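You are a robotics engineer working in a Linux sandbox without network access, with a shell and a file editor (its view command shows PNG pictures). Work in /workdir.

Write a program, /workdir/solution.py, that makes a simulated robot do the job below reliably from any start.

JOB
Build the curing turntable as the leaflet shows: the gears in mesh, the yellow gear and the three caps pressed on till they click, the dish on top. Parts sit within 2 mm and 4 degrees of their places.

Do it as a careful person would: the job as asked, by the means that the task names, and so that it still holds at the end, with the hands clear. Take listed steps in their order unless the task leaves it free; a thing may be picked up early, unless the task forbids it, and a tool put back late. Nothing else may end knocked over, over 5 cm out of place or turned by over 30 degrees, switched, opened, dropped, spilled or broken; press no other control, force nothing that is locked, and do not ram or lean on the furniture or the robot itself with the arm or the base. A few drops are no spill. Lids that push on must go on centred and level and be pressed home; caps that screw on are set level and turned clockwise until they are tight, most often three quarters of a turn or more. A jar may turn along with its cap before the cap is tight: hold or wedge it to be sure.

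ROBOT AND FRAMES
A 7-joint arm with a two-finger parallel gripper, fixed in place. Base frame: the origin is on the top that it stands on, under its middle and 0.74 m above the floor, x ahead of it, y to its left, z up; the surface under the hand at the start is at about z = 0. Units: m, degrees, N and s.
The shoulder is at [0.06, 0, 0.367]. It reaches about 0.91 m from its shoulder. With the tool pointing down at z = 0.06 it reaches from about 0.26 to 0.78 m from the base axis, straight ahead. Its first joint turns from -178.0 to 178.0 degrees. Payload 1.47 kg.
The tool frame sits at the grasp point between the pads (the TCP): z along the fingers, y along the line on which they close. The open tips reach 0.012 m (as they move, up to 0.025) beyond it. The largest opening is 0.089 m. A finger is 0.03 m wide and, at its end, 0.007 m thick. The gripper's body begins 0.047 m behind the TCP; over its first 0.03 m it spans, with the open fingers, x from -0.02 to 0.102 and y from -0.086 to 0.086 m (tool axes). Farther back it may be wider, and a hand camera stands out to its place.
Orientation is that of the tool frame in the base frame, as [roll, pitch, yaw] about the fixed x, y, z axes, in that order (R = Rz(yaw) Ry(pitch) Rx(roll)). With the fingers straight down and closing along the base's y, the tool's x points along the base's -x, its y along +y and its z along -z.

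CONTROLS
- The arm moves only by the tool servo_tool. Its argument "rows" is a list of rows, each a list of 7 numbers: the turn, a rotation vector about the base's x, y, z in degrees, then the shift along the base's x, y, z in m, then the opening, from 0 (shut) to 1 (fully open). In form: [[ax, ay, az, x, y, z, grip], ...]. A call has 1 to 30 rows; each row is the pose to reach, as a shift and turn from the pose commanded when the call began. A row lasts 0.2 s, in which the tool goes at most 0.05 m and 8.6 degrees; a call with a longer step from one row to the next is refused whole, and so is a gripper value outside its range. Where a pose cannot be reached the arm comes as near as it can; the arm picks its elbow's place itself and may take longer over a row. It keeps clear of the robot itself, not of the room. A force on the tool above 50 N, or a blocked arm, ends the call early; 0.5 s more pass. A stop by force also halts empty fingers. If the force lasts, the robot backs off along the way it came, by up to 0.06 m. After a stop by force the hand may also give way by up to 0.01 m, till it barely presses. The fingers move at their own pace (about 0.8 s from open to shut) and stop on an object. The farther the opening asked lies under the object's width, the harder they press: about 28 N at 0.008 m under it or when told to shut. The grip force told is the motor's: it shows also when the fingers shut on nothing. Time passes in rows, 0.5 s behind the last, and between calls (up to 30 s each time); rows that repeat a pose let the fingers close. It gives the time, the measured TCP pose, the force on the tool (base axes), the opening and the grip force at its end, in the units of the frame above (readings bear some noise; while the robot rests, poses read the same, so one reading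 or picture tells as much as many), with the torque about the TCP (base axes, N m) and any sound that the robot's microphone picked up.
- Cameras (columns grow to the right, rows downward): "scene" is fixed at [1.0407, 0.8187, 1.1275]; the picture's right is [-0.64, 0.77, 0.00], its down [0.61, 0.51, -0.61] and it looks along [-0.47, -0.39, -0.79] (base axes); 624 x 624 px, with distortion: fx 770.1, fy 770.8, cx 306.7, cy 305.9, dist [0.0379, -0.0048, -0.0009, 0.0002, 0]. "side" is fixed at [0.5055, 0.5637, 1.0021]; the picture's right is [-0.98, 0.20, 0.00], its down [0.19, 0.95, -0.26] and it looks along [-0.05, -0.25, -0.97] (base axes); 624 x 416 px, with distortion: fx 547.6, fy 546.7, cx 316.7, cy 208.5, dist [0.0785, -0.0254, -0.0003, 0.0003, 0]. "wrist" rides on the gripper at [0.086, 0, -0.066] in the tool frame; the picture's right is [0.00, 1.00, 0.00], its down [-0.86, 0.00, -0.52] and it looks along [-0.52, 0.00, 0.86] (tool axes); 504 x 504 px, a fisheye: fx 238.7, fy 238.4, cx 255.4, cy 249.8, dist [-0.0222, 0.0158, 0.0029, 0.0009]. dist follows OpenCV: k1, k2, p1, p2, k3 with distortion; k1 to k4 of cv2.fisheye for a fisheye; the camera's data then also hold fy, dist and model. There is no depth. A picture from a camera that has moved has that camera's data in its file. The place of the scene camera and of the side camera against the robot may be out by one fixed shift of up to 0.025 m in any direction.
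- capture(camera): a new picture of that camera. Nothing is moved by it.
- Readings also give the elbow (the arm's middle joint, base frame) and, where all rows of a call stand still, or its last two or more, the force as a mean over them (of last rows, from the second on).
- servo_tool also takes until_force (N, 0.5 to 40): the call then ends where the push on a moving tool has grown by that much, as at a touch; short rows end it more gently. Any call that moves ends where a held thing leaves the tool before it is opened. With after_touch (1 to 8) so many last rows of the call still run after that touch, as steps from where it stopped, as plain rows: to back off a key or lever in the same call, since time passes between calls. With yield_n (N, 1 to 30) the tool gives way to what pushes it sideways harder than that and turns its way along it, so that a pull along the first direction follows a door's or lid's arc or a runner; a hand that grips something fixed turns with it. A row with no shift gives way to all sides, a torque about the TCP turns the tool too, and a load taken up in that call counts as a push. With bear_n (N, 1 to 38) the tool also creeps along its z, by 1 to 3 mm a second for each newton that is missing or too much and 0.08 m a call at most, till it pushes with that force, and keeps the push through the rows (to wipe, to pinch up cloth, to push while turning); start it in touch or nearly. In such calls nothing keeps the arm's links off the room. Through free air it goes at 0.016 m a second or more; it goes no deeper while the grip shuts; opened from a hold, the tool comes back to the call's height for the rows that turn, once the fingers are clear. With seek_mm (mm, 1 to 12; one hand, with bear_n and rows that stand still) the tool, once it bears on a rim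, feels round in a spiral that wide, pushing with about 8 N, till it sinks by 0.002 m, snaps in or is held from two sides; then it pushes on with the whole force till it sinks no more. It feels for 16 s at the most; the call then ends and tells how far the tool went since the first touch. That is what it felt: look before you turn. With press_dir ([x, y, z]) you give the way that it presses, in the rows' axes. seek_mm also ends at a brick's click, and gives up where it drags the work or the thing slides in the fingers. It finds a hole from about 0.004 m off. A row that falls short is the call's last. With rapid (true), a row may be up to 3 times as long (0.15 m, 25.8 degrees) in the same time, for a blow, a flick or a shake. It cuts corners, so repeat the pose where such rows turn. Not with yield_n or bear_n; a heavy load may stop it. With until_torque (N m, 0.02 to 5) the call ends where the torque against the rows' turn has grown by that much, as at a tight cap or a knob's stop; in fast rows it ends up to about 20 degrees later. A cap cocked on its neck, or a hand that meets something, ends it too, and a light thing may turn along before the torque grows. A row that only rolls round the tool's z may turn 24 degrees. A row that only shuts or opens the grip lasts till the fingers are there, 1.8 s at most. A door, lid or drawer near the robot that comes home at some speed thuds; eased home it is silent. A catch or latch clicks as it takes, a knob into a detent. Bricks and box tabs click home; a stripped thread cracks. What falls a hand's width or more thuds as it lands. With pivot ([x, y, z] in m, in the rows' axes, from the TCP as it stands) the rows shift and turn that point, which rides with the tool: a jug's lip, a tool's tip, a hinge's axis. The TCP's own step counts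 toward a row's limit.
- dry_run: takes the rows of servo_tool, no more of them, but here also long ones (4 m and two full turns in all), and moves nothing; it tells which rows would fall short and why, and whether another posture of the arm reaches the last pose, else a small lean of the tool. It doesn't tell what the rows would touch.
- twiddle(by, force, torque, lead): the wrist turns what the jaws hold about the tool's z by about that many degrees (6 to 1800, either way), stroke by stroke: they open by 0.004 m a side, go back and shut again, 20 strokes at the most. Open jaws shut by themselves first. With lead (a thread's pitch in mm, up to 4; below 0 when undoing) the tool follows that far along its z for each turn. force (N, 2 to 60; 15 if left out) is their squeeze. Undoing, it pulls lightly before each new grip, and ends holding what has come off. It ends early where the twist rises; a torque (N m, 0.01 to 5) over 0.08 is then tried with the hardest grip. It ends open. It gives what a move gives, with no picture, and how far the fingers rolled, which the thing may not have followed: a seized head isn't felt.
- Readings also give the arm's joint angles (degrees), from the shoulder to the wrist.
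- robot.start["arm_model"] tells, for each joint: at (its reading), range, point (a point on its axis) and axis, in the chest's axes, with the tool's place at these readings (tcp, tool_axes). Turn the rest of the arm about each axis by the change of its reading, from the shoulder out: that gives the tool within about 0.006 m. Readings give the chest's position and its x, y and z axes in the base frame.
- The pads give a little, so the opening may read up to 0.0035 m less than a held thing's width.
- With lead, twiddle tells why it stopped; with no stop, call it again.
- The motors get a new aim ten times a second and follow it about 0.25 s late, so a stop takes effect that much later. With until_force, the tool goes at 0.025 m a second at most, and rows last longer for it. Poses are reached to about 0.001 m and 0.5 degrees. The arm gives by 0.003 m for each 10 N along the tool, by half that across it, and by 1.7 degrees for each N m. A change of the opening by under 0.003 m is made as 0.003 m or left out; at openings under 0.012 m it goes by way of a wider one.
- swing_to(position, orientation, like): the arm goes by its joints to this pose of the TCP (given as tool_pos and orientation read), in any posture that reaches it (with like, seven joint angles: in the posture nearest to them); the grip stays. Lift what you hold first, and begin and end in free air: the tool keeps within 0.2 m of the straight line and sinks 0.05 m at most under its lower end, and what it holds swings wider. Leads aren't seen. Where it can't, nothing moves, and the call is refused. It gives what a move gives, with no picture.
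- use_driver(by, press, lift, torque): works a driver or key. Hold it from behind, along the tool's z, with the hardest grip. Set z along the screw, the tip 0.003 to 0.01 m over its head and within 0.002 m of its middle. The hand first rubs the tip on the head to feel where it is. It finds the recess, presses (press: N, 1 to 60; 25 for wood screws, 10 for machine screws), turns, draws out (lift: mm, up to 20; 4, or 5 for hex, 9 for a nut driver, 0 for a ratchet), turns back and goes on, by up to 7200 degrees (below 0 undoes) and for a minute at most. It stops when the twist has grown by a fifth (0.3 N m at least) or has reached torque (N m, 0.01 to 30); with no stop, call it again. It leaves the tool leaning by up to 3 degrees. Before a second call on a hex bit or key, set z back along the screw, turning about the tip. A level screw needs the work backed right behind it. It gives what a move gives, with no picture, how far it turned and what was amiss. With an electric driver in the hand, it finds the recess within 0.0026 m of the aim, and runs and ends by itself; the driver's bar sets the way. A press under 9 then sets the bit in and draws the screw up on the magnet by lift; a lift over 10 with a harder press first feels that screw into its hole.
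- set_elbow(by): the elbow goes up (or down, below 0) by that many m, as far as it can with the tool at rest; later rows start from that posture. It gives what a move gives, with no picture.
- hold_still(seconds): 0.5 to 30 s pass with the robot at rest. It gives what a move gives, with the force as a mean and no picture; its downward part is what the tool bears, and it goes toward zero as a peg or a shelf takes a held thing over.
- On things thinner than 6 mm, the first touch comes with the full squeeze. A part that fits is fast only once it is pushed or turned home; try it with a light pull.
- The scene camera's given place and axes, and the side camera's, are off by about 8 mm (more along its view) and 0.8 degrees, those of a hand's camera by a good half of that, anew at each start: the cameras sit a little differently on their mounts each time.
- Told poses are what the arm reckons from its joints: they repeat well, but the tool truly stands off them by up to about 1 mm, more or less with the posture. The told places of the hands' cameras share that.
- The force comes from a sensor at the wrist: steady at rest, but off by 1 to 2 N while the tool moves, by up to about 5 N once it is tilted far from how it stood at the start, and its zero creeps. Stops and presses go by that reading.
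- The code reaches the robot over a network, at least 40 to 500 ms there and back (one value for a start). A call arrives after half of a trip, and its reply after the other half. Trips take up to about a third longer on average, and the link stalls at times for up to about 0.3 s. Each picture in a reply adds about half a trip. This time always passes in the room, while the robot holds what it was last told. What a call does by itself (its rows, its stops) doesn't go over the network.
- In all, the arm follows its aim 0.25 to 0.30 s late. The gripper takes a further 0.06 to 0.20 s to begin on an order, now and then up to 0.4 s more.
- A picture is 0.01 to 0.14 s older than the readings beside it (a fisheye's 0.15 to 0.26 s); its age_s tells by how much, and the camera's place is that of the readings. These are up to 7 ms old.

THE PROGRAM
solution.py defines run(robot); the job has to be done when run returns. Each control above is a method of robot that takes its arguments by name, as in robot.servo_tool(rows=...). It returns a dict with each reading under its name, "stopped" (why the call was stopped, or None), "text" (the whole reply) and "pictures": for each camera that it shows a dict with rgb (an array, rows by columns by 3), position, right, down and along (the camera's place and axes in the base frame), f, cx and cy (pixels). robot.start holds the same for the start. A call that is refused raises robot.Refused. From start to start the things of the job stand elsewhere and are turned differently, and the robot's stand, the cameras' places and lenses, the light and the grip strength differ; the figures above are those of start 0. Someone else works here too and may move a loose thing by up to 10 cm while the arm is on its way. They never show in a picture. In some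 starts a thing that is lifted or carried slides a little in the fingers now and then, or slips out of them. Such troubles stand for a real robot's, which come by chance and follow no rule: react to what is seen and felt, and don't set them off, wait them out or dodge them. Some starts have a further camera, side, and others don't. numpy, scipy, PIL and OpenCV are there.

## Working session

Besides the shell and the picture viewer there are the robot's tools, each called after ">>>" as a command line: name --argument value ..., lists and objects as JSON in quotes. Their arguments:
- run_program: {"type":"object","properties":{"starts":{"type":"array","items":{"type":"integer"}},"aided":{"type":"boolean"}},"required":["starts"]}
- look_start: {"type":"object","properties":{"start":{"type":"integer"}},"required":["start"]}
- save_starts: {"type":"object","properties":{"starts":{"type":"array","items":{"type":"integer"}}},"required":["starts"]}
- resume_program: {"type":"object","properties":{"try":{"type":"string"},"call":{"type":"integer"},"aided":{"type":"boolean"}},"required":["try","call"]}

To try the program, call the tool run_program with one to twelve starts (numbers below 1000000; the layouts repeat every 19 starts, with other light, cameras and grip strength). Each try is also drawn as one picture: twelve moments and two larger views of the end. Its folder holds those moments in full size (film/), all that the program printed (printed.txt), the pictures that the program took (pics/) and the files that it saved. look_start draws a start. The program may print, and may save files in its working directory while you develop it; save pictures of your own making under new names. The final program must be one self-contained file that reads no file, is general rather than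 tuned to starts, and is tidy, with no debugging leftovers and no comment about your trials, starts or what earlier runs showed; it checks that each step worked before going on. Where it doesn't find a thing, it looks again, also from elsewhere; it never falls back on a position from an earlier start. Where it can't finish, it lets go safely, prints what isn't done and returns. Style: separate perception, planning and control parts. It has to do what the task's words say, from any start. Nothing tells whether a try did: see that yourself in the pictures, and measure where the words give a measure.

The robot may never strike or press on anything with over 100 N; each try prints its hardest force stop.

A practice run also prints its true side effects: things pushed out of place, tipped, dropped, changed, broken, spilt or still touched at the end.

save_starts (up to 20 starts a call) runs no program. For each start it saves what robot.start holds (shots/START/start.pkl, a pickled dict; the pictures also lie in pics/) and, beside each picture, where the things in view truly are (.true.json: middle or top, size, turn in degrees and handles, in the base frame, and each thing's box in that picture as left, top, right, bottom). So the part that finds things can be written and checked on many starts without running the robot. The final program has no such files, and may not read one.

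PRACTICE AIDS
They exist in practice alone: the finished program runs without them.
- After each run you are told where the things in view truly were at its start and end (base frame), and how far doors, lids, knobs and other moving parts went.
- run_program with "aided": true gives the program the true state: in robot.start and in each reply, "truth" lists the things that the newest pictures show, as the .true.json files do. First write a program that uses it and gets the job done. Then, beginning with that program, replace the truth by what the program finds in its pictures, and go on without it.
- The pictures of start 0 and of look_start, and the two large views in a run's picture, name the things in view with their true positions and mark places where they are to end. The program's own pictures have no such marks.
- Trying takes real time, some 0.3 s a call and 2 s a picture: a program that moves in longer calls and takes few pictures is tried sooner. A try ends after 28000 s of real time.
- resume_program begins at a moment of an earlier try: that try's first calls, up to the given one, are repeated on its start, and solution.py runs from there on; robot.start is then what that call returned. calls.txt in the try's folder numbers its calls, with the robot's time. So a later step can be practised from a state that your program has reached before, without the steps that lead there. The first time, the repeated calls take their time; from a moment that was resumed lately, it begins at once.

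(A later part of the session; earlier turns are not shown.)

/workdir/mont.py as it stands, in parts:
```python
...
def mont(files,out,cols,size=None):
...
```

View /workdir/m1.png

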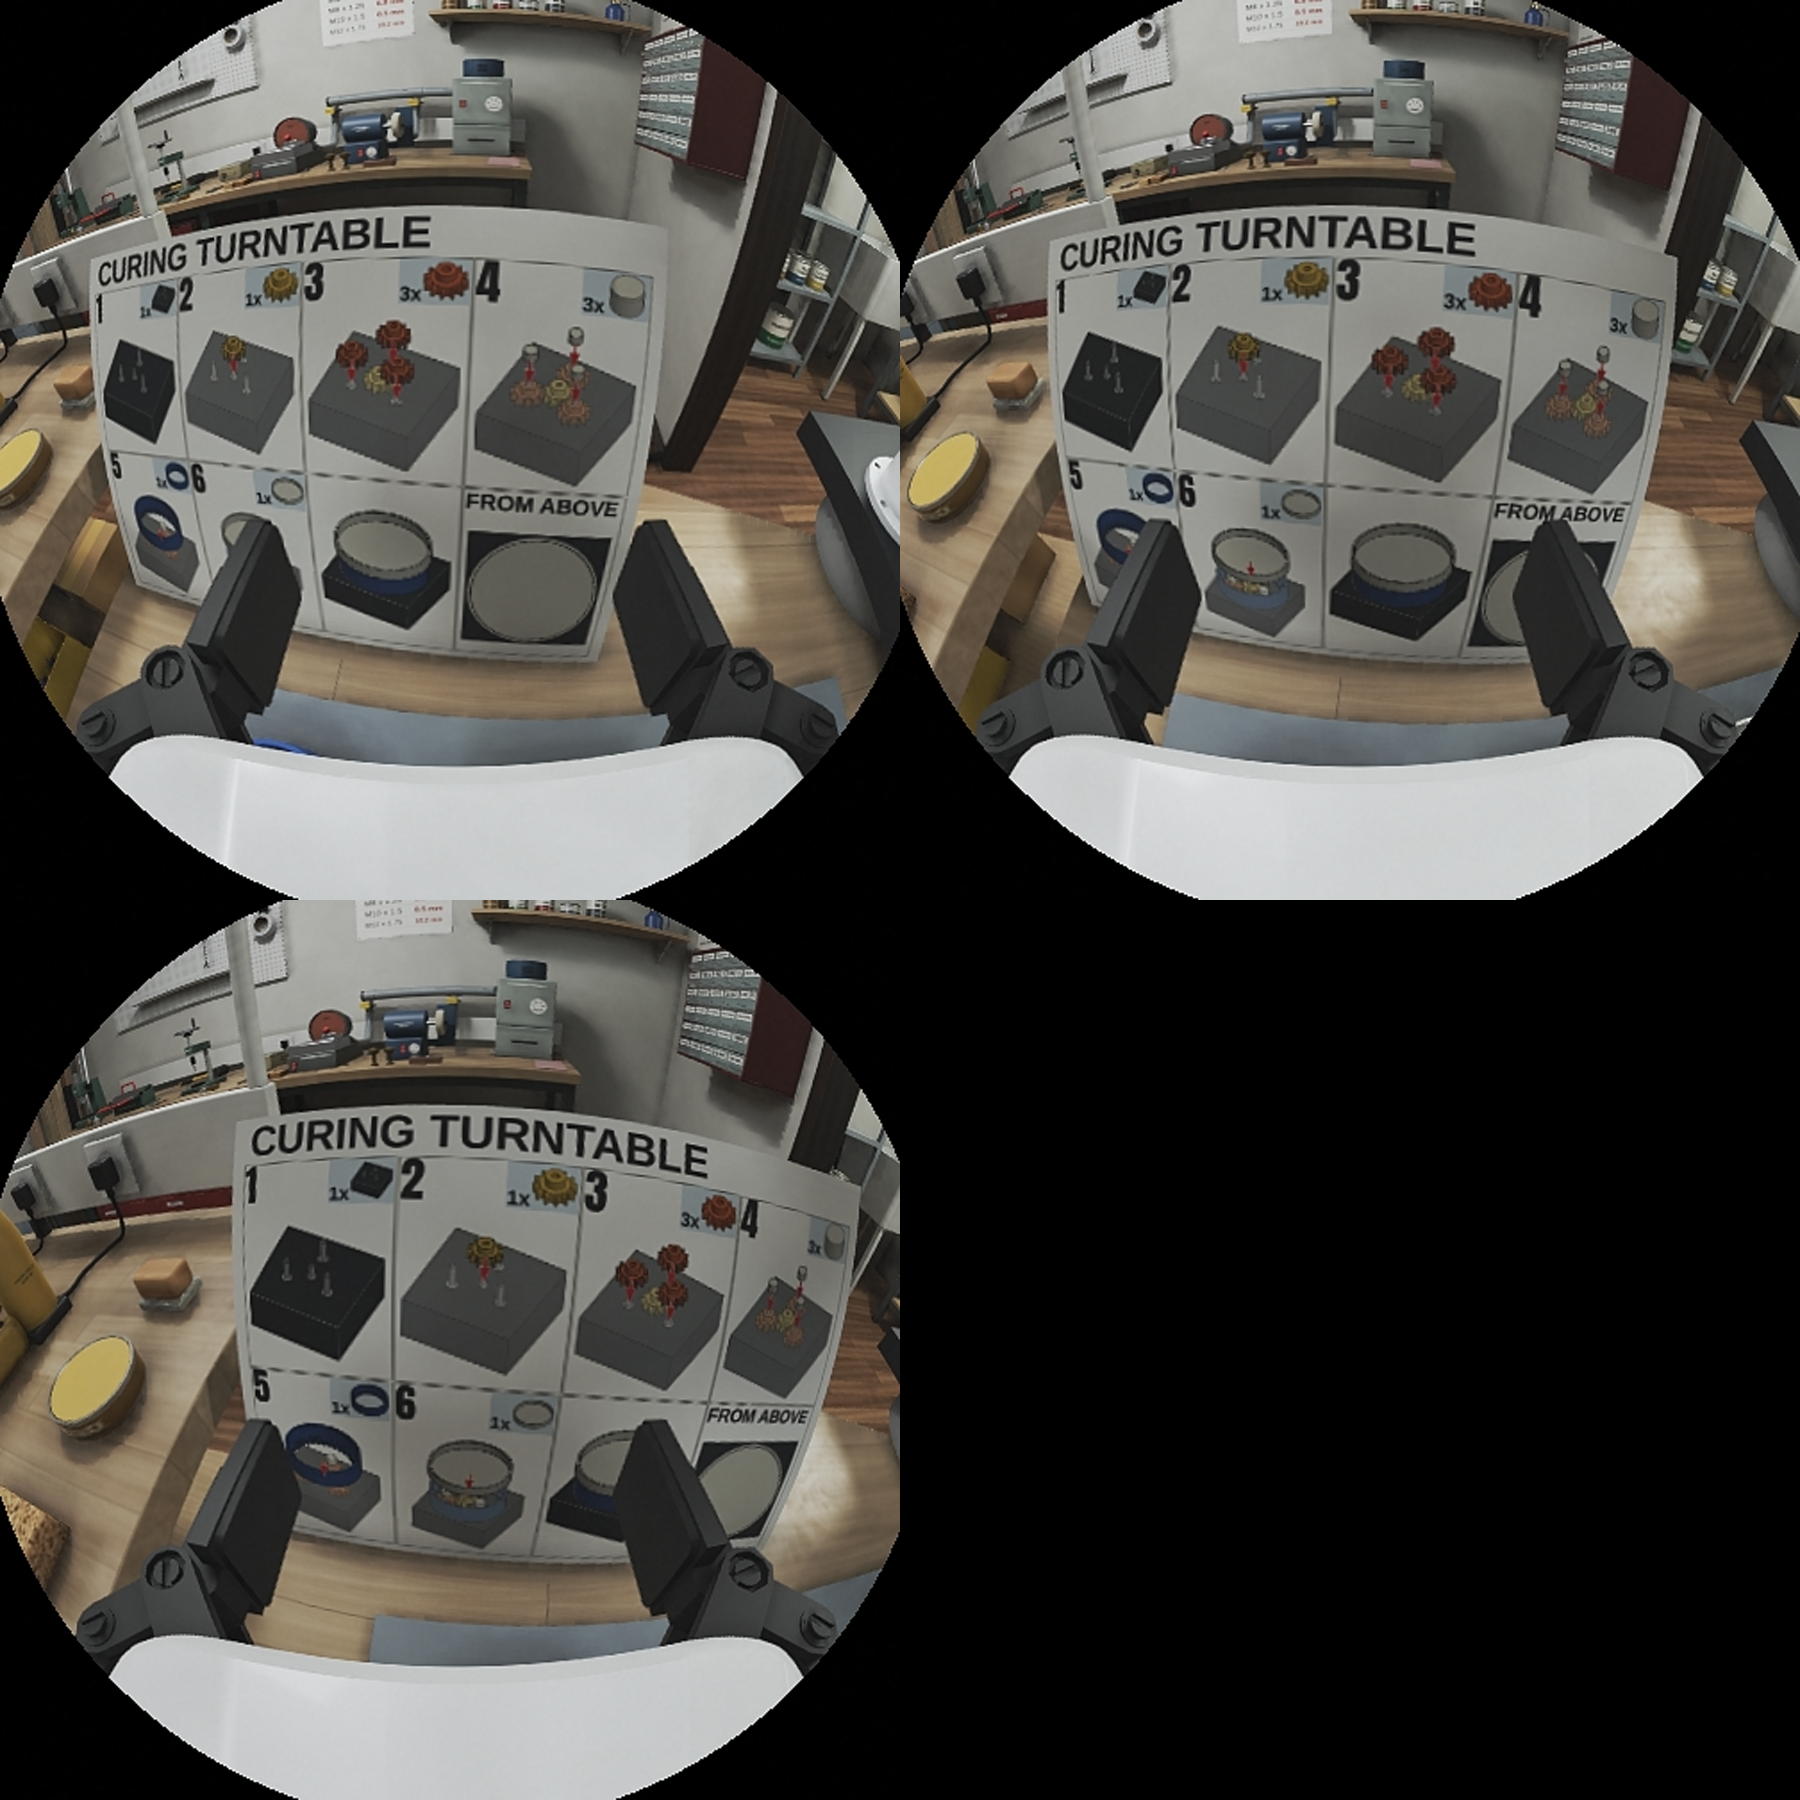

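View /workdir/m2.png

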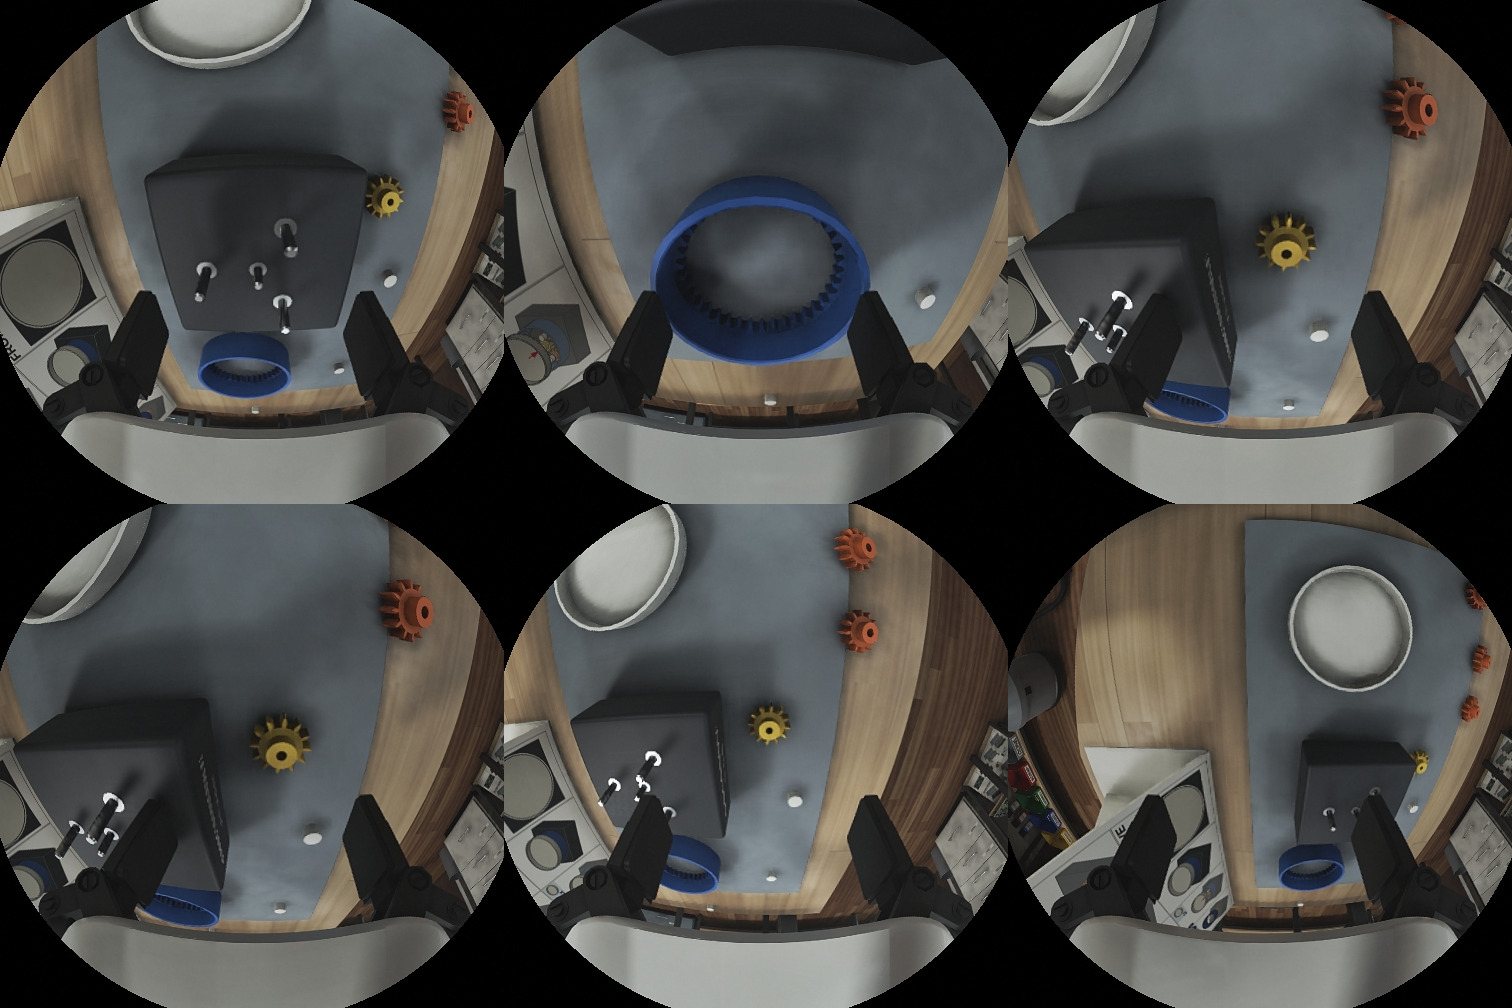

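View /workdir/runs/002_start0/film.png

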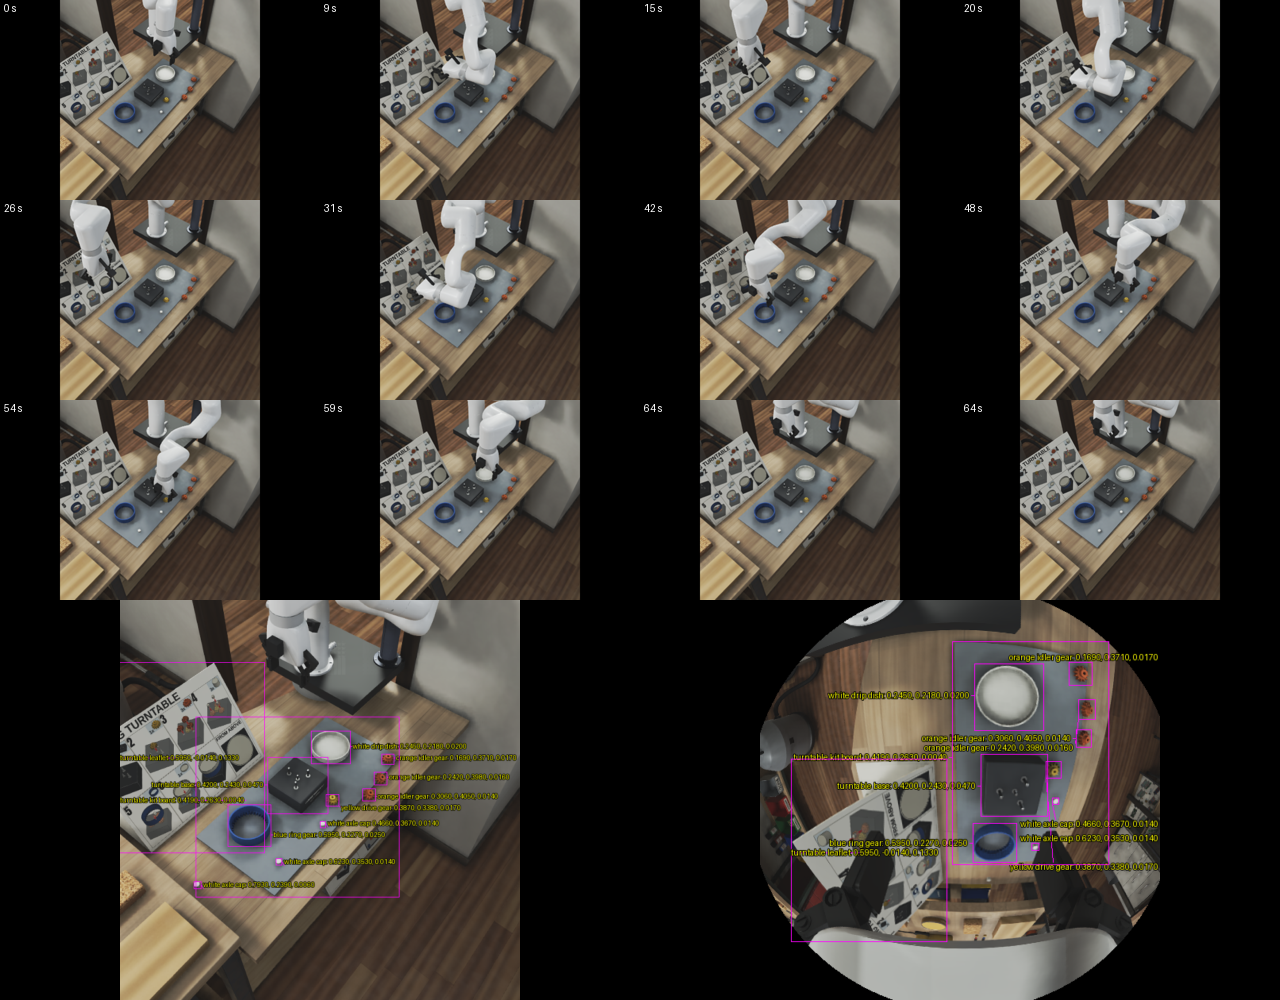

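```bash
cd /workdir; python - <<'E'
import json,pickle,collections
S=collections.defaultdict(set)
for i in range(19):
  for cam in ('scene','wrist','side'):
    t=json.load(open(f'/workdir/shots/{i}/pics/000_{cam}.true.json'))['things']
    for x in t:
        S[x['name']].add((tuple(x['size']),tuple(sorted(x.keys()))))
for k,v in S.items(): print(k,v)
for i in range(19):
    T={}
    for cam in ('scene','wrist','side'):
        for x in json.load(open(f'/workdir/shots/{i}/pics/000_{cam}.true.json'))['things']: T[x['name']]=x
    print(i,[(T[n]['centre'][:2],T[n]['yaw']) for n in ('turntable base','turntable kit board','turntable leaflet') if n in T])
E
ls runs/002_start0/film
```

```text
turntable base {((0.118, 0.118, 0.077), ('box', 'centre', 'foot_top_z', 'name', 'size', 'tilt', 'yaw'))}
orange idler gear {((0.034, 0.034, 0.018), ('box', 'centre', 'foot_top_z', 'name', 'size', 'tilt', 'yaw')), ((0.034, 0.034, 0.018), ('centre', 'foot_top_z', 'name', 'size', 'tilt', 'yaw'))}
blue ring gear {((0.108, 0.108, 0.033), ('box', 'centre', 'foot_top_z', 'name', 'size', 'tilt', 'yaw')), ((0.108, 0.108, 0.033), ('centre', 'foot_top_z', 'name', 'size', 'tilt', 'yaw'))}
white drip dish {((0.114, 0.114, 0.023), ('box', 'centre', 'foot_top_z', 'name', 'size', 'tilt', 'yaw')), ((0.114, 0.114, 0.023), ('centre', 'foot_top_z', 'name', 'size', 'tilt', 'yaw'))}
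yellow drive gear {((0.034, 0.034, 0.018), ('box', 'centre', 'foot_top_z', 'name', 'size', 'tilt', 'yaw')), ((0.034, 0.034, 0.018), ('centre', 'foot_top_z', 'name', 'size', 'tilt', 'yaw'))}
white axle cap {((0.014, 0.014, 0.011), ('centre', 'foot_top_z', 'name', 'size', 'tilt', 'yaw')), ((0.014, 0.014, 0.011), ('box', 'centre', 'foot_top_z', 'name', 'size', 'tilt', 'yaw'))}
turntable kit board {((0.56, 0.27, 0.008), ('box', 'centre', 'foot_top_z', 'name', 'size', 'tilt', 'yaw'))}
turntable leaflet {((0.42, 0.193, 0.265), ('box', 'centre', 'foot_top_z', 'name', 'size', 'tilt', 'yaw'))}
sanding block {((0.11, 0.062, 0.03), ('centre', 'foot_top_z', 'name', 'size', 'tilt', 'yaw')), ((0.11, 0.062, 0.03), ('box', 'centre', 'foot_top_z', 'name', 'size', 'tilt', 'yaw'))}
0 [([0.419, 0.243], -179.0), ([0.419, 0.263], -179.0), ([0.595, -0.014], -180.0)]
1 [([0.24, -0.4], 88.0), ([0.26, -0.401], 88.0)]
2 [([0.224, -0.435], -75.0), ([0.27, -0.41], 90.0)]
3 [([0.253, -0.409], 14.0), ([-0.01, -0.58], 90.0)]
4 [([0.318, 0.235], 99.0), ([0.35, 0.263], -180.0)]
5 [([0.247, -0.33], 97.0), ([0.271, -0.308], 93.0), ([0.007, -0.452], 91.0)]
6 [([0.413, 0.304], 6.0)]
7 [([0.235, -0.429], 99.0), ([0.27, -0.41], 90.0)]
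8 [([0.367, 0.24], 179.0), ([0.367, 0.26], 179.0)]
9 [([0.339, -0.026], 102.0), ([0.375, 0.007], 135.0), ([0.299, -0.293], 136.0)]
10 [([0.374, -0.028], 148.0), ([0.375, 0.007], 135.0)]
11 [([0.253, -0.417], 120.0), ([0.261, -0.399], 87.0)]
12 [([0.25, -0.31], 90.0), ([0.27, -0.31], 90.0), ([0.011, -0.427], 90.0)]
13 [([0.296, -0.322], 88.0), ([0.27, -0.31], 90.0)]
14 [([0.228, -0.425], 16.0), ([0.27, -0.41], 90.0), ([0.022, -0.522], 90.0)]
15 [([0.228, -0.367], 10.0)]
16 [([0.287, -0.3], 179.0), ([0.269, -0.318], 91.0), ([0.016, -0.486], 90.0)]
17 [([0.318, -0.307], 72.0)]
18 [([0.352, -0.018], 135.0), ([0.366, -0.004], 135.0)]
00_0s.png
01_9s.png
02_15s.png
03_20s.png
04_26s.png
05_31s.png
06_42s.png
07_48s.png
08_54s.png
09_59s.png
10_64s.png
11_64s.png
```

```bash
cd /workdir; cat > explib.py <<'E'
import numpy as np, json, pickle
from scipy.spatial.transform import Rotation as Rot
CAM_P=np.array([0.086,0,-0.066])
def down(yaw,lean=0):
    return Rot.from_euler('z',yaw,degrees=True)*Rot.from_euler('y',-lean,degrees=True)*Rot.from_euler('xyz',[180,0,180],degrees=True)
class Arm:
    def __init__(s,robot):
        s.r=robot; s.last=robot.start; s.sync(); s.g=min(1,s.last['width']/0.0887); s.log=[]
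    def sync(s):
        s.p=np.array(s.last['tool_pos']); s.R=Rot.from_euler('xyz',s.last['orientation'],degrees=True)
    def go(s,p=None,R=None,g=None,step=0.04,hold=0,**kw):
        p=s.p if p is None else np.array(p,float); R=s.R if R is None else R; g=s.g if g is None else g
        d=p-s.p; rv=(R*s.R.inv()).as_rotvec(degrees=True)
        n=int(max(1,np.ceil(np.linalg.norm(d)/step),np.ceil(np.linalg.norm(rv)/8)))
        k=0; s.g=g
        while k<n:
            m=min(26,n-k)
            rows=[list(rv*(i+1)/n)+list(d*(i+1)/n)+[g] for i in range(m)]
            k+=m
            if k==n: rows+=[rows[-1]]*hold
            s.last=s.r.servo_tool(rows=[[float(x) for x in r] for r in rows],**kw)
            if s.last['stopped']:
                print('STOP',s.last['stopped']); s.sync(); return s.last
        s.p=p; s.R=R
        return s.last
    def show(s,tag=''):
        l=s.last; print(tag,l['clock'],l['tool_pos'],l['orientation'],'F',l['contact_force'],'T',l['wrist_torque'],'w',l['width'],l['gripper_force'],[x for x in l['text'].split('\n') if x.split(':')[0] not in ('clock','tool_pos','orientation','contact_force','wrist_torque','width','gripper_force','joint angles','elbow','chest position','chest axes',"joints allow a turn about the tool's z of")])
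    def snap(s,tag,cam='wrist'):
        r=s.r.capture(camera=cam); s.log.append(dict(tag=tag,pic=r['pictures'][cam],state={k:v for k,v in s.last.items() if k!='pictures'},truth=r.get('truth')))
        return r
    def save(s):
        pickle.dump(s.log,open('log.pkl','wb'))
E
cat explib.py > solution.py; cat >> solution.py <<'E'
def run(robot):
    a=Arm(robot)
    r=a.snap('start'); print(r.keys())
    def orbit(tag,c,z,yaws,back=0.03,g=1):
        a.go([a.p[0],a.p[1],max(a.p[2],0.15)]); 
        first=True
        for y in yaws:
            p=np.array([c[0]+back*np.cos(np.radians(y)),c[1]+back*np.sin(np.radians(y)),z])
            if first: a.go([p[0],p[1],a.p[2]],down(y),g=g); first=False
            a.go(p,down(y),hold=2); a.snap(tag); a.show(tag)
    orbit('base',[0.419,0.243],0.115,[0,45,90,45,-45,-90],back=0.03)
    orbit('base',[0.419,0.243],0.115,[-90,0,90],back=0.07)
    orbit('base',[0.419,0.243],0.115,[90,0,-90],back=-0.03)
    orbit('ring',[0.595,0.227],0.07,[-90,-45,0,45],back=0.04)
    orbit('ring',[0.595,0.227],0.07,[0],back=-0.06)
    orbit('dish',[0.245,0.218],0.07,[0,45,90,135],back=0.05)
    orbit('gear',[0.169,0.371],0.055,[135,90,45,0],back=0.04)
    orbit('gear',[0.169,0.371],0.055,[45],back=0.0)
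    orbit('cap',[0.623,0.353],0.05,[45,0,-45],back=0.03)
    orbit('cap',[0.623,0.353],0.05,[0],back=-0.01)
    a.go([a.p[0],a.p[1],0.1]); a.go([0.55,0.33,0.1],down(0))
    for g in (0.0,0.16,0.3,0.5,0.75):
        a.go([0.55,0.33,0.045],g=g,hold=4); a.snap('fing'); a.show('open')
        a.go([0.55,0.33,0.015],step=0.0015,until_force=2); a.show('touch')
        a.go([0.55,0.33,0.045])
    a.go([0.55,0.33,0.15])
    a.save()
E
```

```text
(no output)
```

>>> run_program --starts '[0]'

```text
start 0: the program ran to its end; ended at 144 s after 105 calls; force stops 1, the hardest at 63 N; side effects: none; picture: runs/003_start0/film.png
truly, at the start (base frame, m): turntable base middle [0.419, 0.243, 0.047], turned -179.0 degrees; orange idler gear middle [0.306, 0.405, 0.014], turned -19.0 degrees; orange idler gear middle [0.241, 0.398, 0.016], turned 70.0 degrees; orange idler gear middle [0.169, 0.371, 0.017], turned -31.0 degrees; blue ring gear middle [0.595, 0.227, 0.025], turned -179.0 degrees; white drip dish middle [0.245, 0.218, 0.02], turned -179.0 degrees; yellow drive gear middle [0.387, 0.338, 0.017], turned 56.0 degrees; white axle cap middle [0.466, 0.367, 0.014], turned 128.0 degrees; white axle cap middle [0.623, 0.353, 0.014], turned -179.0 degrees; white axle cap middle [0.793, 0.239, 0.006], turned -137.0 degrees; turntable kit board middle [0.419, 0.263, 0.004], turned -179.0 degrees; turntable leaflet middle [0.595, -0.014, 0.133], turned -180.0 degrees
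truly, at the end (base frame, m): turntable base middle [0.419, 0.243, 0.047], turned -179.0 degrees; orange idler gear middle [0.306, 0.405, 0.014], turned -19.0 degrees; orange idler gear middle [0.242, 0.398, 0.016], turned 71.0 degrees; orange idler gear middle [0.169, 0.372, 0.017], turned -31.0 degrees; blue ring gear middle [0.595, 0.228, 0.025], turned -179.0 degrees; white drip dish middle [0.245, 0.219, 0.02], turned -179.0 degrees; yellow drive gear middle [0.387, 0.338, 0.017], turned 56.0 degrees; white axle cap middle [0.466, 0.367, 0.014], turned 128.0 degrees; white axle cap middle [0.623, 0.353, 0.014], turned -179.0 degrees; white axle cap middle [0.793, 0.239, 0.006], turned -137.0 degrees; turntable kit board middle [0.419, 0.263, 0.004], turned -179.0 degrees; turntable leaflet middle [0.584, 0.007, 0.133], turned 179.0 degrees; sanding block middle [0.95, 0.19, 0.125], turned -180.0 degrees; oak board middle [0.99, 0.35, 0.125], turned -180.0 degrees
e tool changed by as much as was asked; the commanded pose now lies on the row's line, as far along as the tool got"]
open 126.1 [0.5477, 0.3286, 0.0428] [-179.8, 2.4, -179.8] F [-0.3, 0.0, 0.0] T [0.0, -0.04, 0.0] w 0.0267 0.1 ['mean force: [0.07, 0.19, 0.04]', 'hardest press of base, trunk or arm so far: 53 N', 'stops so far: 4, the hardest at 63 N']
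STOP stopped in row 9: the force on the tool changed by as much as was asked; the commanded pose now lies on the row's line, as far along as the tool got
touch 128.7 [0.5492, 0.3285, 0.0345] [-179.8, 2.5, -179.7] F [0.0, 0.3, 0.2] T [-0.05, 0.01, 0.0] w 0.0267 0.0 ['the forearm leant on something, up to 11 N', 'hardest press of base, trunk or arm so far: 53 N', 'stops so far: 4, the hardest at 63 N', "stopped in row 9: the force on the tool changed by as much as was asked; the commanded pose now lies on the row's line, as far along as the tool got"]
open 131.8 [0.5485, 0.3296, 0.0449] [-179.8, 2.4, -179.8] F [-0.3, 0.1, 0.0] T [-0.03, -0.04, 0.0] w 0.044 0.0 ['mean force: [-0.1, 0.08, 0.15]', 'hardest press of base, trunk or arm so far: 53 N', 'stops so far: 4, the hardest at 63 N']
STOP stopped in row 10: the force on the tool changed by as much as was asked; the commanded pose now lies on the row's line, as far along as the tool got
touch 134.8 [0.5498, 0.33, 0.0328] [-179.8, 2.4, -179.8] F [0.0, 0.2, 0.3] T [-0.04, 0.01, 0.0] w 0.044 0.1 ['the forearm leant on something, up to 9 N', 'hardest press of base, trunk or arm so far: 53 N', 'stops so far: 4, the hardest at 63 N', "stopped in row 10: the force on the tool changed by as much as was asked; the commanded pose now lies on the row's line, as far along as the tool got"]
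open 137.8 [0.5487, 0.3298, 0.0451] [-179.8, 2.4, -179.8] F [-0.2, 0.2, -0.1] T [-0.03, -0.04, 0.0] w 0.0668 0.0 ['mean force: [-0.08, 0.18, 0.06]', 'hardest press of base, trunk or arm so far: 53 N', 'stops so far: 4, the hardest at 63 N']
STOP stopped in row 13: the force on the tool changed by as much as was asked; the commanded pose now lies on the row's line, as far along as the tool got
touch 141.4 [0.5494, 0.33, 0.0286] [-179.8, 2.4, -179.8] F [0.0, 0.2, 0.7] T [-0.04, 0.04, 0.01] w 0.0668 0.0 ['the forearm leant on something, up to 8 N', 'hardest press of base, trunk or arm so far: 53 N', 'stops so far: 4, the hardest at 63 N', "stopped in row 13: the force on the tool changed by as much as was asked; the commanded pose now lies on the row's line, as far along as the tool got"]
```

```bash
cd /workdir; ls runs/003_start0; cut -c1-330 runs/003_start0/printed.txt | sed "s/'mean force[^']*'//; s/F \[.*gripper//" | head -42;  python -c "
import pickle
for i,l in enumerate(pickle.load(open('runs/003_start0/log.pkl','rb'))): print(i,l['tag'],l['state']['joint angles'],l['state']['elbow'])
"
```

```text
calls.txt
film
film.png
log.pkl
pics
printed.txt
solution.py
dict_keys(['stopped', 'text', 'taken', 'pictures'])
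base 4.6 [0.4493, 0.2428, 0.1145] [179.9, 0.0, 179.9] F [-0.1, 0.0, 0.1] T [0.0, -0.02, 0.0] w 0.0887 0.1 []
base 7.2 [0.4405, 0.2646, 0.1151] [180.0, 0.0, -135.0] F [-0.1, -0.3, 0.2] T [0.05, -0.01, 0.0] w 0.0887 0.0 []
base 9.6 [0.4246, 0.2691, 0.115] [180.0, -0.1, -98.3] F [-0.1, -0.2, -0.1] T [0.03, -0.02, 0.0] w 0.0887 0.1 ['out of reach, approached as far as the arm can: row 6 (row 6: joint 7 at its end (1 is at the shoulder); short by 0.006 m and 8.0 degrees)']
base 12.2 [0.4454, 0.2605, 0.115] [-179.9, -0.1, -143.2] F [-0.3, 0.2, 0.1] T [-0.04, -0.04, 0.01] w 0.0887 0.0 []
base 16.2 [0.4454, 0.2182, 0.1148] [-179.9, 0.1, 126.9] F [-0.1, -0.2, 0.2] T [0.03, -0.02, -0.01] w 0.0887 0.0 []
base 18.8 [0.424, 0.2099, 0.115] [179.9, 0.2, 81.8] F [0.1, 0.0, -0.1] T [-0.01, 0.01, 0.0] w 0.0887 0.1 []
base 22.4 [0.4235, 0.1696, 0.1148] [179.9, 0.2, 81.8] F [0.0, 0.0, 0.2] T [0.0, 0.01, 0.0] w 0.0887 0.0 []
base 26.2 [0.4947, 0.2394, 0.1146] [-179.9, -0.2, 171.6] F [0.0, 0.0, -0.2] T [0.0, 0.0, 0.0] w 0.0887 0.0 []
base 30.0 [0.4244, 0.3095, 0.1151] [180.0, -0.1, -98.2] F [0.4, -0.1, 0.2] T [0.01, 0.06, 0.0] w 0.0887 0.1 [, 'the forearm leant on something, up to 7 N']
STOP stopped in row 3: the arm was blocked (forearm on something outside); the commanded pose is now the measured one
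STOP stopped in row 2: the arm was blocked (forearm on something outside); the commanded pose is now the measured one
base 34.3 [0.4327, 0.2639, 0.1603] [-178.0, 0.3, -98.8] F [0.1, 0.1, 0.2] T [-0.01, 0.01, 0.01] w 0.0887 0.0 ['out of reach, approached as far as the arm can: row 1 (row 1: joint 7 at its end (1 is at the shoulder); short by 0.032 m and 4.0 degrees)', 'the forearm leant on something, up to 54 N', 'hardest press of base, trunk or
base 38.0 [0.3916, 0.242, 0.1182] [180.0, 0.6, -180.0] F [0.0, 0.2, 0.4] T [-0.04, 0.01, 0.0] w 0.0887 0.0 [, 'the forearm leant on something, up to 32 N', 'hardest press of base, trunk or arm so far: 52 N', 'stops so far: 2']
base 41.8 [0.4193, 0.2725, 0.1147] [180.0, 0.2, 90.1] F [0.2, 0.0, -0.1] T [0.0, 0.03, 0.0] w 0.0887 0.1 [, 'the forearm leant on something, up to 34 N', 'hardest press of base, trunk or arm so far: 52 N', 'stops so far: 2']
ring 46.2 [0.5949, 0.187, 0.0696] [180.0, 0.1, 90.2] F [-0.1, -0.1, 0.5] T [0.03, -0.03, 0.01] w 0.0887 0.1 [, 'hardest press of base, trunk or arm so far: 52 N', 'stops so far: 2']
ring 48.8 [0.6232, 0.1983, 0.0699] [-179.8, 0.0, 134.9] F [-0.3, 0.0, 0.3] T [0.0, -0.04, 0.0] w 0.0887 0.1 [, 'hardest press of base, trunk or arm so far: 52 N', 'stops so far: 2']
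ring 51.4 [0.6357, 0.2259, 0.0715] [-179.8, 0.1, 180.0] F [-0.3, 0.0, 0.0] T [0.01, -0.04, 0.0] w 0.0887 0.0 [, 'the forearm leant on something, up to 14 N', 'hardest press of base, trunk or arm so far: 52 N', 'stops so far: 2']
ring 53.9 [0.6276, 0.2523, 0.075] [-179.6, 0.3, -135.3] F [0.0, 0.2, 0.2] T [-0.03, -0.01, 0.0] w 0.0887 0.1 [, 'the forearm leant on something, up to 22 N', 'hardest press of base, trunk or arm so far: 52 N', 'stops so far: 2']
ring 58.8 [0.535, 0.2271, 0.0701] [180.0, 0.0, -180.0] F [-0.2, 0.0, 0.6] T [0.0, -0.03, 0.0] w 0.0887 0.0 [, 'hardest press of base, trunk or arm so far: 52 N', 'stops so far: 2']
dish 63.8 [0.2952, 0.2177, 0.0699] [-179.9, 0.0, -180.0] F [0.0, 0.0, 0.5] T [0.0, 0.0, 0.0] w 0.0887 0.1 [, 'hardest press of base, trunk or arm so far: 52 N', 'stops so far: 2']
dish 66.4 [0.2806, 0.2532, 0.0698] [180.0, -0.1, -135.0] F [0.1, 0.1, 0.2] T [-0.02, 0.0, 0.0] w 0.0887 0.2 [, 'hardest press of base, trunk or arm so far: 52 N', 'stops so far: 2']
dish 69.0 [0.2451, 0.268, 0.0694] [-180.0, -0.1, -90.1] F [0.3, -0.2, 0.3] T [0.02, 0.04, 0.0] w 0.0887 0.0 [, 'the forearm leant on something, up to 4 N', 'hardest press of base, trunk or arm so far: 52 N', 'stops so far: 2']
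dish 70.5 [0.2295, 0.262, 0.0701] [-179.9, -0.2, -71.0] F [0.3, 0.2, 0.3] T [-0.03, 0.05, 0.0] w 0.0887 0.1 ['out of reach, approached as far as the arm can: row 3 (row 3: joint 7 at its end (1 is at the shoulder); short by 0.003 m and 3.0 degrees)', 'hardest press of base, trunk or arm so far: 52 N', 'stops so far: 2']
STOP stopped in row 4: the force on the tool passed its limit at 63 N (the readings are from after the stop); the commanded pose is now the measured one
gear 74.9 [0.1613, 0.4084, 0.0121] [-179.9, -0.1, -71.0] F [0.3, -0.5, 4.1] T [0.0, -0.07, 0.02] w 0.0892 0.4 ['hardest press of base, trunk or arm so far: 52 N', 'stops so far: 3, the hardest at 63 N', 'stopped in row 4: the force on the tool passed its limit at 63 N (the readings are from after the stop); the commanded pose is
gear 76.8 [0.1685, 0.411, 0.0546] [-179.7, 0.1, -90.0] F [0.2, 0.0, 0.1] T [0.0, 0.02, 0.0] w 0.0887 0.1 [, 'hardest press of base, trunk or arm so far: 52 N', 'stops so far: 3, the hardest at 63 N']
gear 79.4 [0.1966, 0.3988, 0.0548] [-179.8, 0.1, -134.9] F [-0.1, 0.1, 0.2] T [-0.02, -0.01, 0.0] w 0.0887 0.0 [, 'hardest press of base, trunk or arm so far: 52 N', 'stops so far: 3, the hardest at 63 N']
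gear 82.0 [0.2083, 0.3709, 0.0544] [-179.8, 0.1, -179.9] F [0.2, 0.2, 0.1] T [-0.03, 0.03, -0.01] w 0.0887 0.0 [, 'hardest press of base, trunk or arm so far: 52 N', 'stops so far: 3, the hardest at 63 N']
gear 87.2 [0.1688, 0.371, 0.0544] [-179.9, 0.0, -135.1] F [0.1, 0.0, 0.6] T [0.0, 0.01, 0.01] w 0.0887 0.0 [, 'hardest press of base, trunk or arm so far: 52 N', 'stops so far: 3, the hardest at 63 N']
cap 93.6 [0.6441, 0.3739, 0.0495] [-179.9, 0.1, -135.1] F [0.0, 0.3, 0.3] T [-0.05, 0.0, 0.0] w 0.0887 0.1 [, 'hardest press of base, trunk or arm so far: 52 N', 'stops so far: 3, the hardest at 63 N']
cap 96.3 [0.653, 0.3527, 0.0498] [-179.9, 0.1, 180.0] F [-0.1, 0.1, 0.0] T [-0.02, -0.01, 0.0] w 0.0887 0.0 [, 'hardest press of base, trunk or arm so far: 52 N', 'stops so far: 3, the hardest at 63 N']
cap 98.9 [0.6439, 0.3315, 0.0497] [180.0, -0.2, 135.3] F [-0.1, 0.5, 0.0] T [-0.07, -0.02, 0.0] w 0.0887 0.1 [, 'hardest press of base, trunk or arm so far: 52 N', 'stops so far: 3, the hardest at 63 N']
cap 104.1 [0.6123, 0.3531, 0.0495] [180.0, -0.1, -180.0] F [0.1, 0.3, 0.2] T [-0.04, 0.02, 0.0] w 0.0887 0.0 [, 'hardest press of base, trunk or arm so far: 52 N', 'stops so far: 3, the hardest at 63 N']
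STOP stopped in row 4: the arm was blocked (forearm on something outside); the commanded pose is now the measured one
open 108.8 [0.557, 0.3321, 0.0727] [-179.8, 1.5, -179.8] F [0.0, 0.2, 0.3] T [-0.04, 0.01, 0.0] w 0.0 17.7 [, 'the forearm leant on something, up to 54 N', 'hardest press of base, trunk or arm so far: 53 N', 'stops so far: 4, the hardest at 63 N', 'stopped in row 4: the arm was blocked (forearm 
STOP stopped in row 8: the force on the tool changed by as much as was asked; the commanded pose now lies on the row's line, as far along as the tool got
touch 117.2 [0.5574, 0.3327, 0.0374] [-179.9, 2.7, -179.5] F [-0.1, 0.2, 0.2] T [-0.02, -0.02, 0.0] w 0.0 17.4 ['the forearm leant on something, up to 43 N', 'hardest press of base, trunk or arm so far: 53 N', 'stops so far: 4, the hardest at 63 N', "stopped in row 8: the force on the tool changed by as much as was asked; the co
open 120.4 [0.5484, 0.3294, 0.0419] [-179.9, 2.7, -179.5] F [0.0, 0.1, 0.2] T [-0.02, 0.0, 0.0] w 0.014 0.1 [, 'the forearm leant on something, up to 11 N', 'hardest press of base, trunk or arm so far: 53 N', 'stops so far: 4, the hardest at 63 N']
STOP stopped in row 9: the force on the tool changed by as much as was asked; the commanded pose now lies on the row's line, as far along as the tool got
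touch 123.2 [0.5498, 0.3311, 0.0363] [-180.0, 3.2, -179.4] F [0.0, 0.2, 0.1] T [-0.03, 0.0, 0.0] w 0.014 0.0 ['the forearm leant on something, up to 23 N', 'hardest press of base, trunk or arm so far: 53 N', 'stops so far: 4, the hardest at 63 N', "stopped in row 9: the force on the tool changed by as much as was asked; the comm
open 126.1 [0.5477, 0.3286, 0.0428] [-179.8, 2.4, -179.8] F [-0.3, 0.0, 0.0] T [0.0, -0.04, 0.0] w 0.0267 0.1 [, 'hardest press of base, trunk or arm so far: 53 N', 'stops so far: 4, the hardest at 63 N']
0 start [38.7, -6.8, 5.4, 131.5, 0.9, 55.2, -136.3] [0.07, 0.015, 0.6641]
1 base [31.4, 20.0, 0.6, 131.2, -0.3, 28.6, -147.8] [0.1881, 0.0779, 0.6239]
2 base [6.6, 23.4, 27.1, 129.5, -20.4, 31.1, -175.5] [0.2151, 0.042, 0.618]
3 base [-38.8, 85.0, 87.1, 125.3, -87.6, 84.9, -175.3] [0.3211, -0.1421, 0.39]
4 base [-39.1, 84.3, 86.7, 122.7, -87.0, 84.3, -133.6] [0.3189, -0.144, 0.393]
5 base [-47.1, 81.8, 85.9, 127.6, -86.0, 81.9, -46.9] [0.296, -0.177, 0.405]
6 base [-50.1, 81.2, 86.2, 132.2, -86.1, 81.5, -0.2] [0.286, -0.189, 0.4079]
7 base [-58.1, 81.5, 86.6, 136.1, -86.5, 81.7, -4.3] [0.258, -0.2189, 0.407]
8 base [-39.7, 84.3, 86.1, 115.9, -86.4, 84.2, -95.8] [0.318, -0.146, 0.392]
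9 base [-31.0, 85.5, 87.1, 119.9, -87.5, 85.3, -173.0] [0.3381, -0.106, 0.387]
10 base [-39.8, 89.1, 95.7, 125.8, -88.0, 94.0, -175.2] [0.318, -0.147, 0.3769]
11 base [-46.0, 90.7, 89.8, 134.6, -91.2, 90.3, -91.4] [0.301, -0.1741, 0.3638]
12 base [-38.5, 92.7, 90.3, 125.7, -92.0, 92.0, -2.9] [0.322, -0.141, 0.353]
13 ring [-38.0, 95.6, 87.3, 98.3, -96.0, 88.2, -29.7] [0.3221, -0.1381, 0.3359]
14 ring [-32.4, 94.8, 87.2, 89.7, -94.8, 87.4, -77.4] [0.334, -0.112, 0.3401]
15 ring [-26.5, 94.1, 87.1, 83.6, -94.0, 86.8, -122.6] [0.3449, -0.083, 0.3426]
16 ring [-23.7, 93.5, 86.9, 83.4, -93.6, 86.3, -164.8] [0.3489, -0.0701, 0.3461]
17 ring [-38.3, 92.9, 84.8, 108.4, -94.5, 85.9, -109.6] [0.3222, -0.14, 0.3469]
18 dish [-53.6, 90.3, 79.9, 151.0, -99.0, 85.5, -82.2] [0.2761, -0.205, 0.3559]
19 dish [-44.4, 89.1, 80.2, 147.9, -97.7, 84.1, -121.2] [0.3049, -0.1682, 0.3629]
20 dish [-39.5, 87.4, 79.7, 149.8, -97.6, 82.7, -159.3] [0.319, -0.146, 0.3712]
21 dish [-34.9, 64.1, 76.0, 152.2, -89.4, 61.0, -175.1] [0.3098, -0.1121, 0.483]
22 gear [2.0, 80.6, 68.9, 128.3, -95.8, 67.8, -159.3] [0.3499, 0.0591, 0.3961]
23 gear [-0.7, 77.9, 74.8, 129.9, -90.5, 70.7, -142.2] [0.3499, 0.0471, 0.415]
24 gear [-5.0, 76.7, 74.4, 130.5, -89.8, 69.7, -101.4] [0.3521, 0.025, 0.4213]
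25 gear [-11.1, 76.4, 74.6, 134.8, -90.9, 69.8, -58.1] [0.352, -0.0061, 0.4219]
26 gear [-8.3, 78.6, 75.5, 137.3, -92.9, 72.0, -96.9] [0.3541, 0.0081, 0.4121]
27 cap [4.7, 89.9, 74.9, 52.1, -80.6, 78.1, -169.1] [0.348, 0.0748, 0.3541]
28 cap [1.8, 89.1, 73.8, 54.2, -79.8, 77.5, -125.3] [0.3511, 0.0599, 0.3568]
29 cap [-4.8, 88.3, 74.7, 63.2, -81.2, 77.1, -78.1] [0.356, 0.0258, 0.362]
30 cap [-5.9, 88.6, 76.2, 69.7, -83.7, 77.7, -117.0] [0.3571, 0.0211, 0.3621]
31 fing [-16.3, 80.4, 74.0, 91.3, -82.0, 73.7, -107.5] [0.354, -0.0341, 0.401]
32 fing [-16.5, 81.0, 70.1, 93.7, -84.6, 69.1, -105.4] [0.3539, -0.0358, 0.3951]
33 fing [-16.4, 80.5, 69.8, 93.7, -83.7, 69.0, -105.4] [0.3539, -0.0352, 0.398]
34 fing [-16.1, 80.0, 69.6, 93.4, -83.1, 68.8, -105.6] [0.3539, -0.0331, 0.4]
35 fing [-15.8, 79.5, 69.1, 93.3, -82.6, 68.4, -105.6] [0.3539, -0.0321, 0.4019]
```

View /workdir/runs/003_start0/film.png

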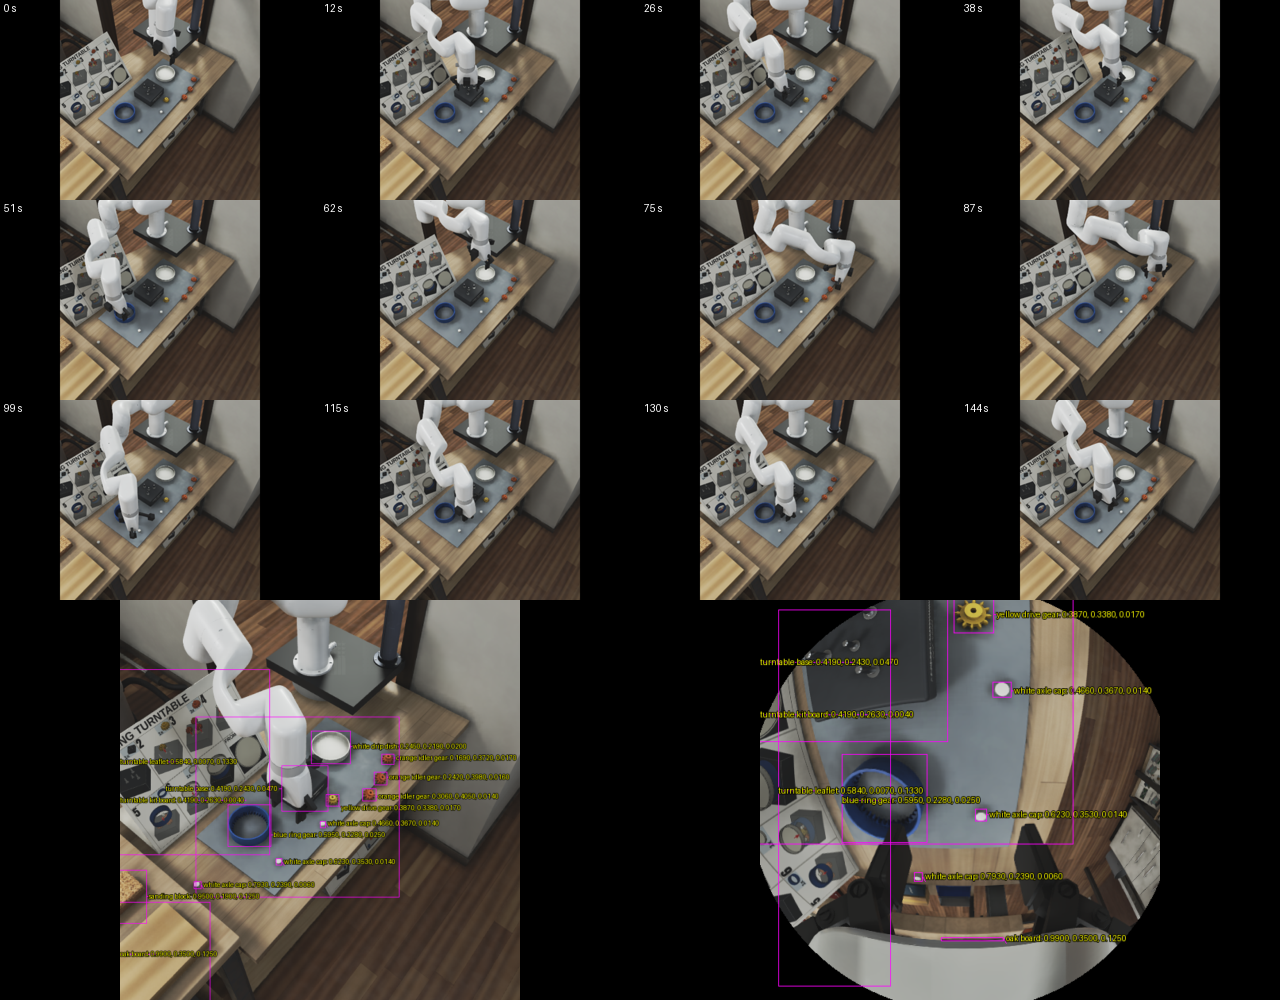

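```bash
cd /workdir; cat > cam.py <<'E'
import numpy as np, cv2
from scipy.spatial.transform import Rotation as Rot
def project(p,X,R=None,c=None):
    if R is None: R=np.array([p['right'],p['down'],p['along']]); c=p['position']
    Y=(np.asarray(X)-c)@R.T
    r=np.hypot(Y[...,0],Y[...,1])+1e-12; th=np.arctan2(r,Y[...,2]); k=p['dist']; t2=th*th
    d=th*(1+t2*(k[0]+t2*(k[1]+t2*(k[2]+t2*k[3]))))/r
    return np.stack([p['cx']+p['f']*d*Y[...,0],p['cy']+p['fy']*d*Y[...,1]],-1)
def zoom(p,X,half,n=400):
    c=p['position']; a=np.array(X)-c; D=np.linalg.norm(a); a/=D
    r=np.cross([0,0,-1.],a) if abs(a[2])<0.98 else p['right']-a*(a@p['right']); r/=np.linalg.norm(r); d=np.cross(a,r)
    g=np.linspace(-half,half,n); P=np.array(X)+g[None,:,None]*r+g[:,None,None]*d
    uv=project(p,P).astype(np.float32)
    return cv2.remap(p['rgb'][...,::-1].copy(),uv[...,0],uv[...,1],cv2.INTER_LANCZOS4)
E
python - <<'E'
import pickle
from cam import *; from mont import mont
L=pickle.load(open('runs/003_start0/log.pkl','rb'))
g=lambda im,k:(255*(im/255.)**k).astype(np.uint8)
o=[g(zoom(L[i]['pic'],[0.419,0.243,0.066],0.045),0.6) for i in (1,3,8,12)]
o+=[zoom(L[i]['pic'],[0.169,0.371,0.017],0.025) for i in (23,26)]
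o+=[zoom(L[i]['pic'],[0.623,0.353,0.014],0.02) for i in (28,30)]
o+=[g(zoom(L[i]['pic'],[0.595,0.227,0.025],0.07),.7) for i in (15,17)]
o+=[zoom(L[i]['pic'],[0.245,0.218,0.02],0.075) for i in (18,)]
o+=[zoom(L[26]['pic'],[0.245,0.218,0.02],0.075)]
mont(o,'m1.png',4)
E
```

```text
(no output)
```

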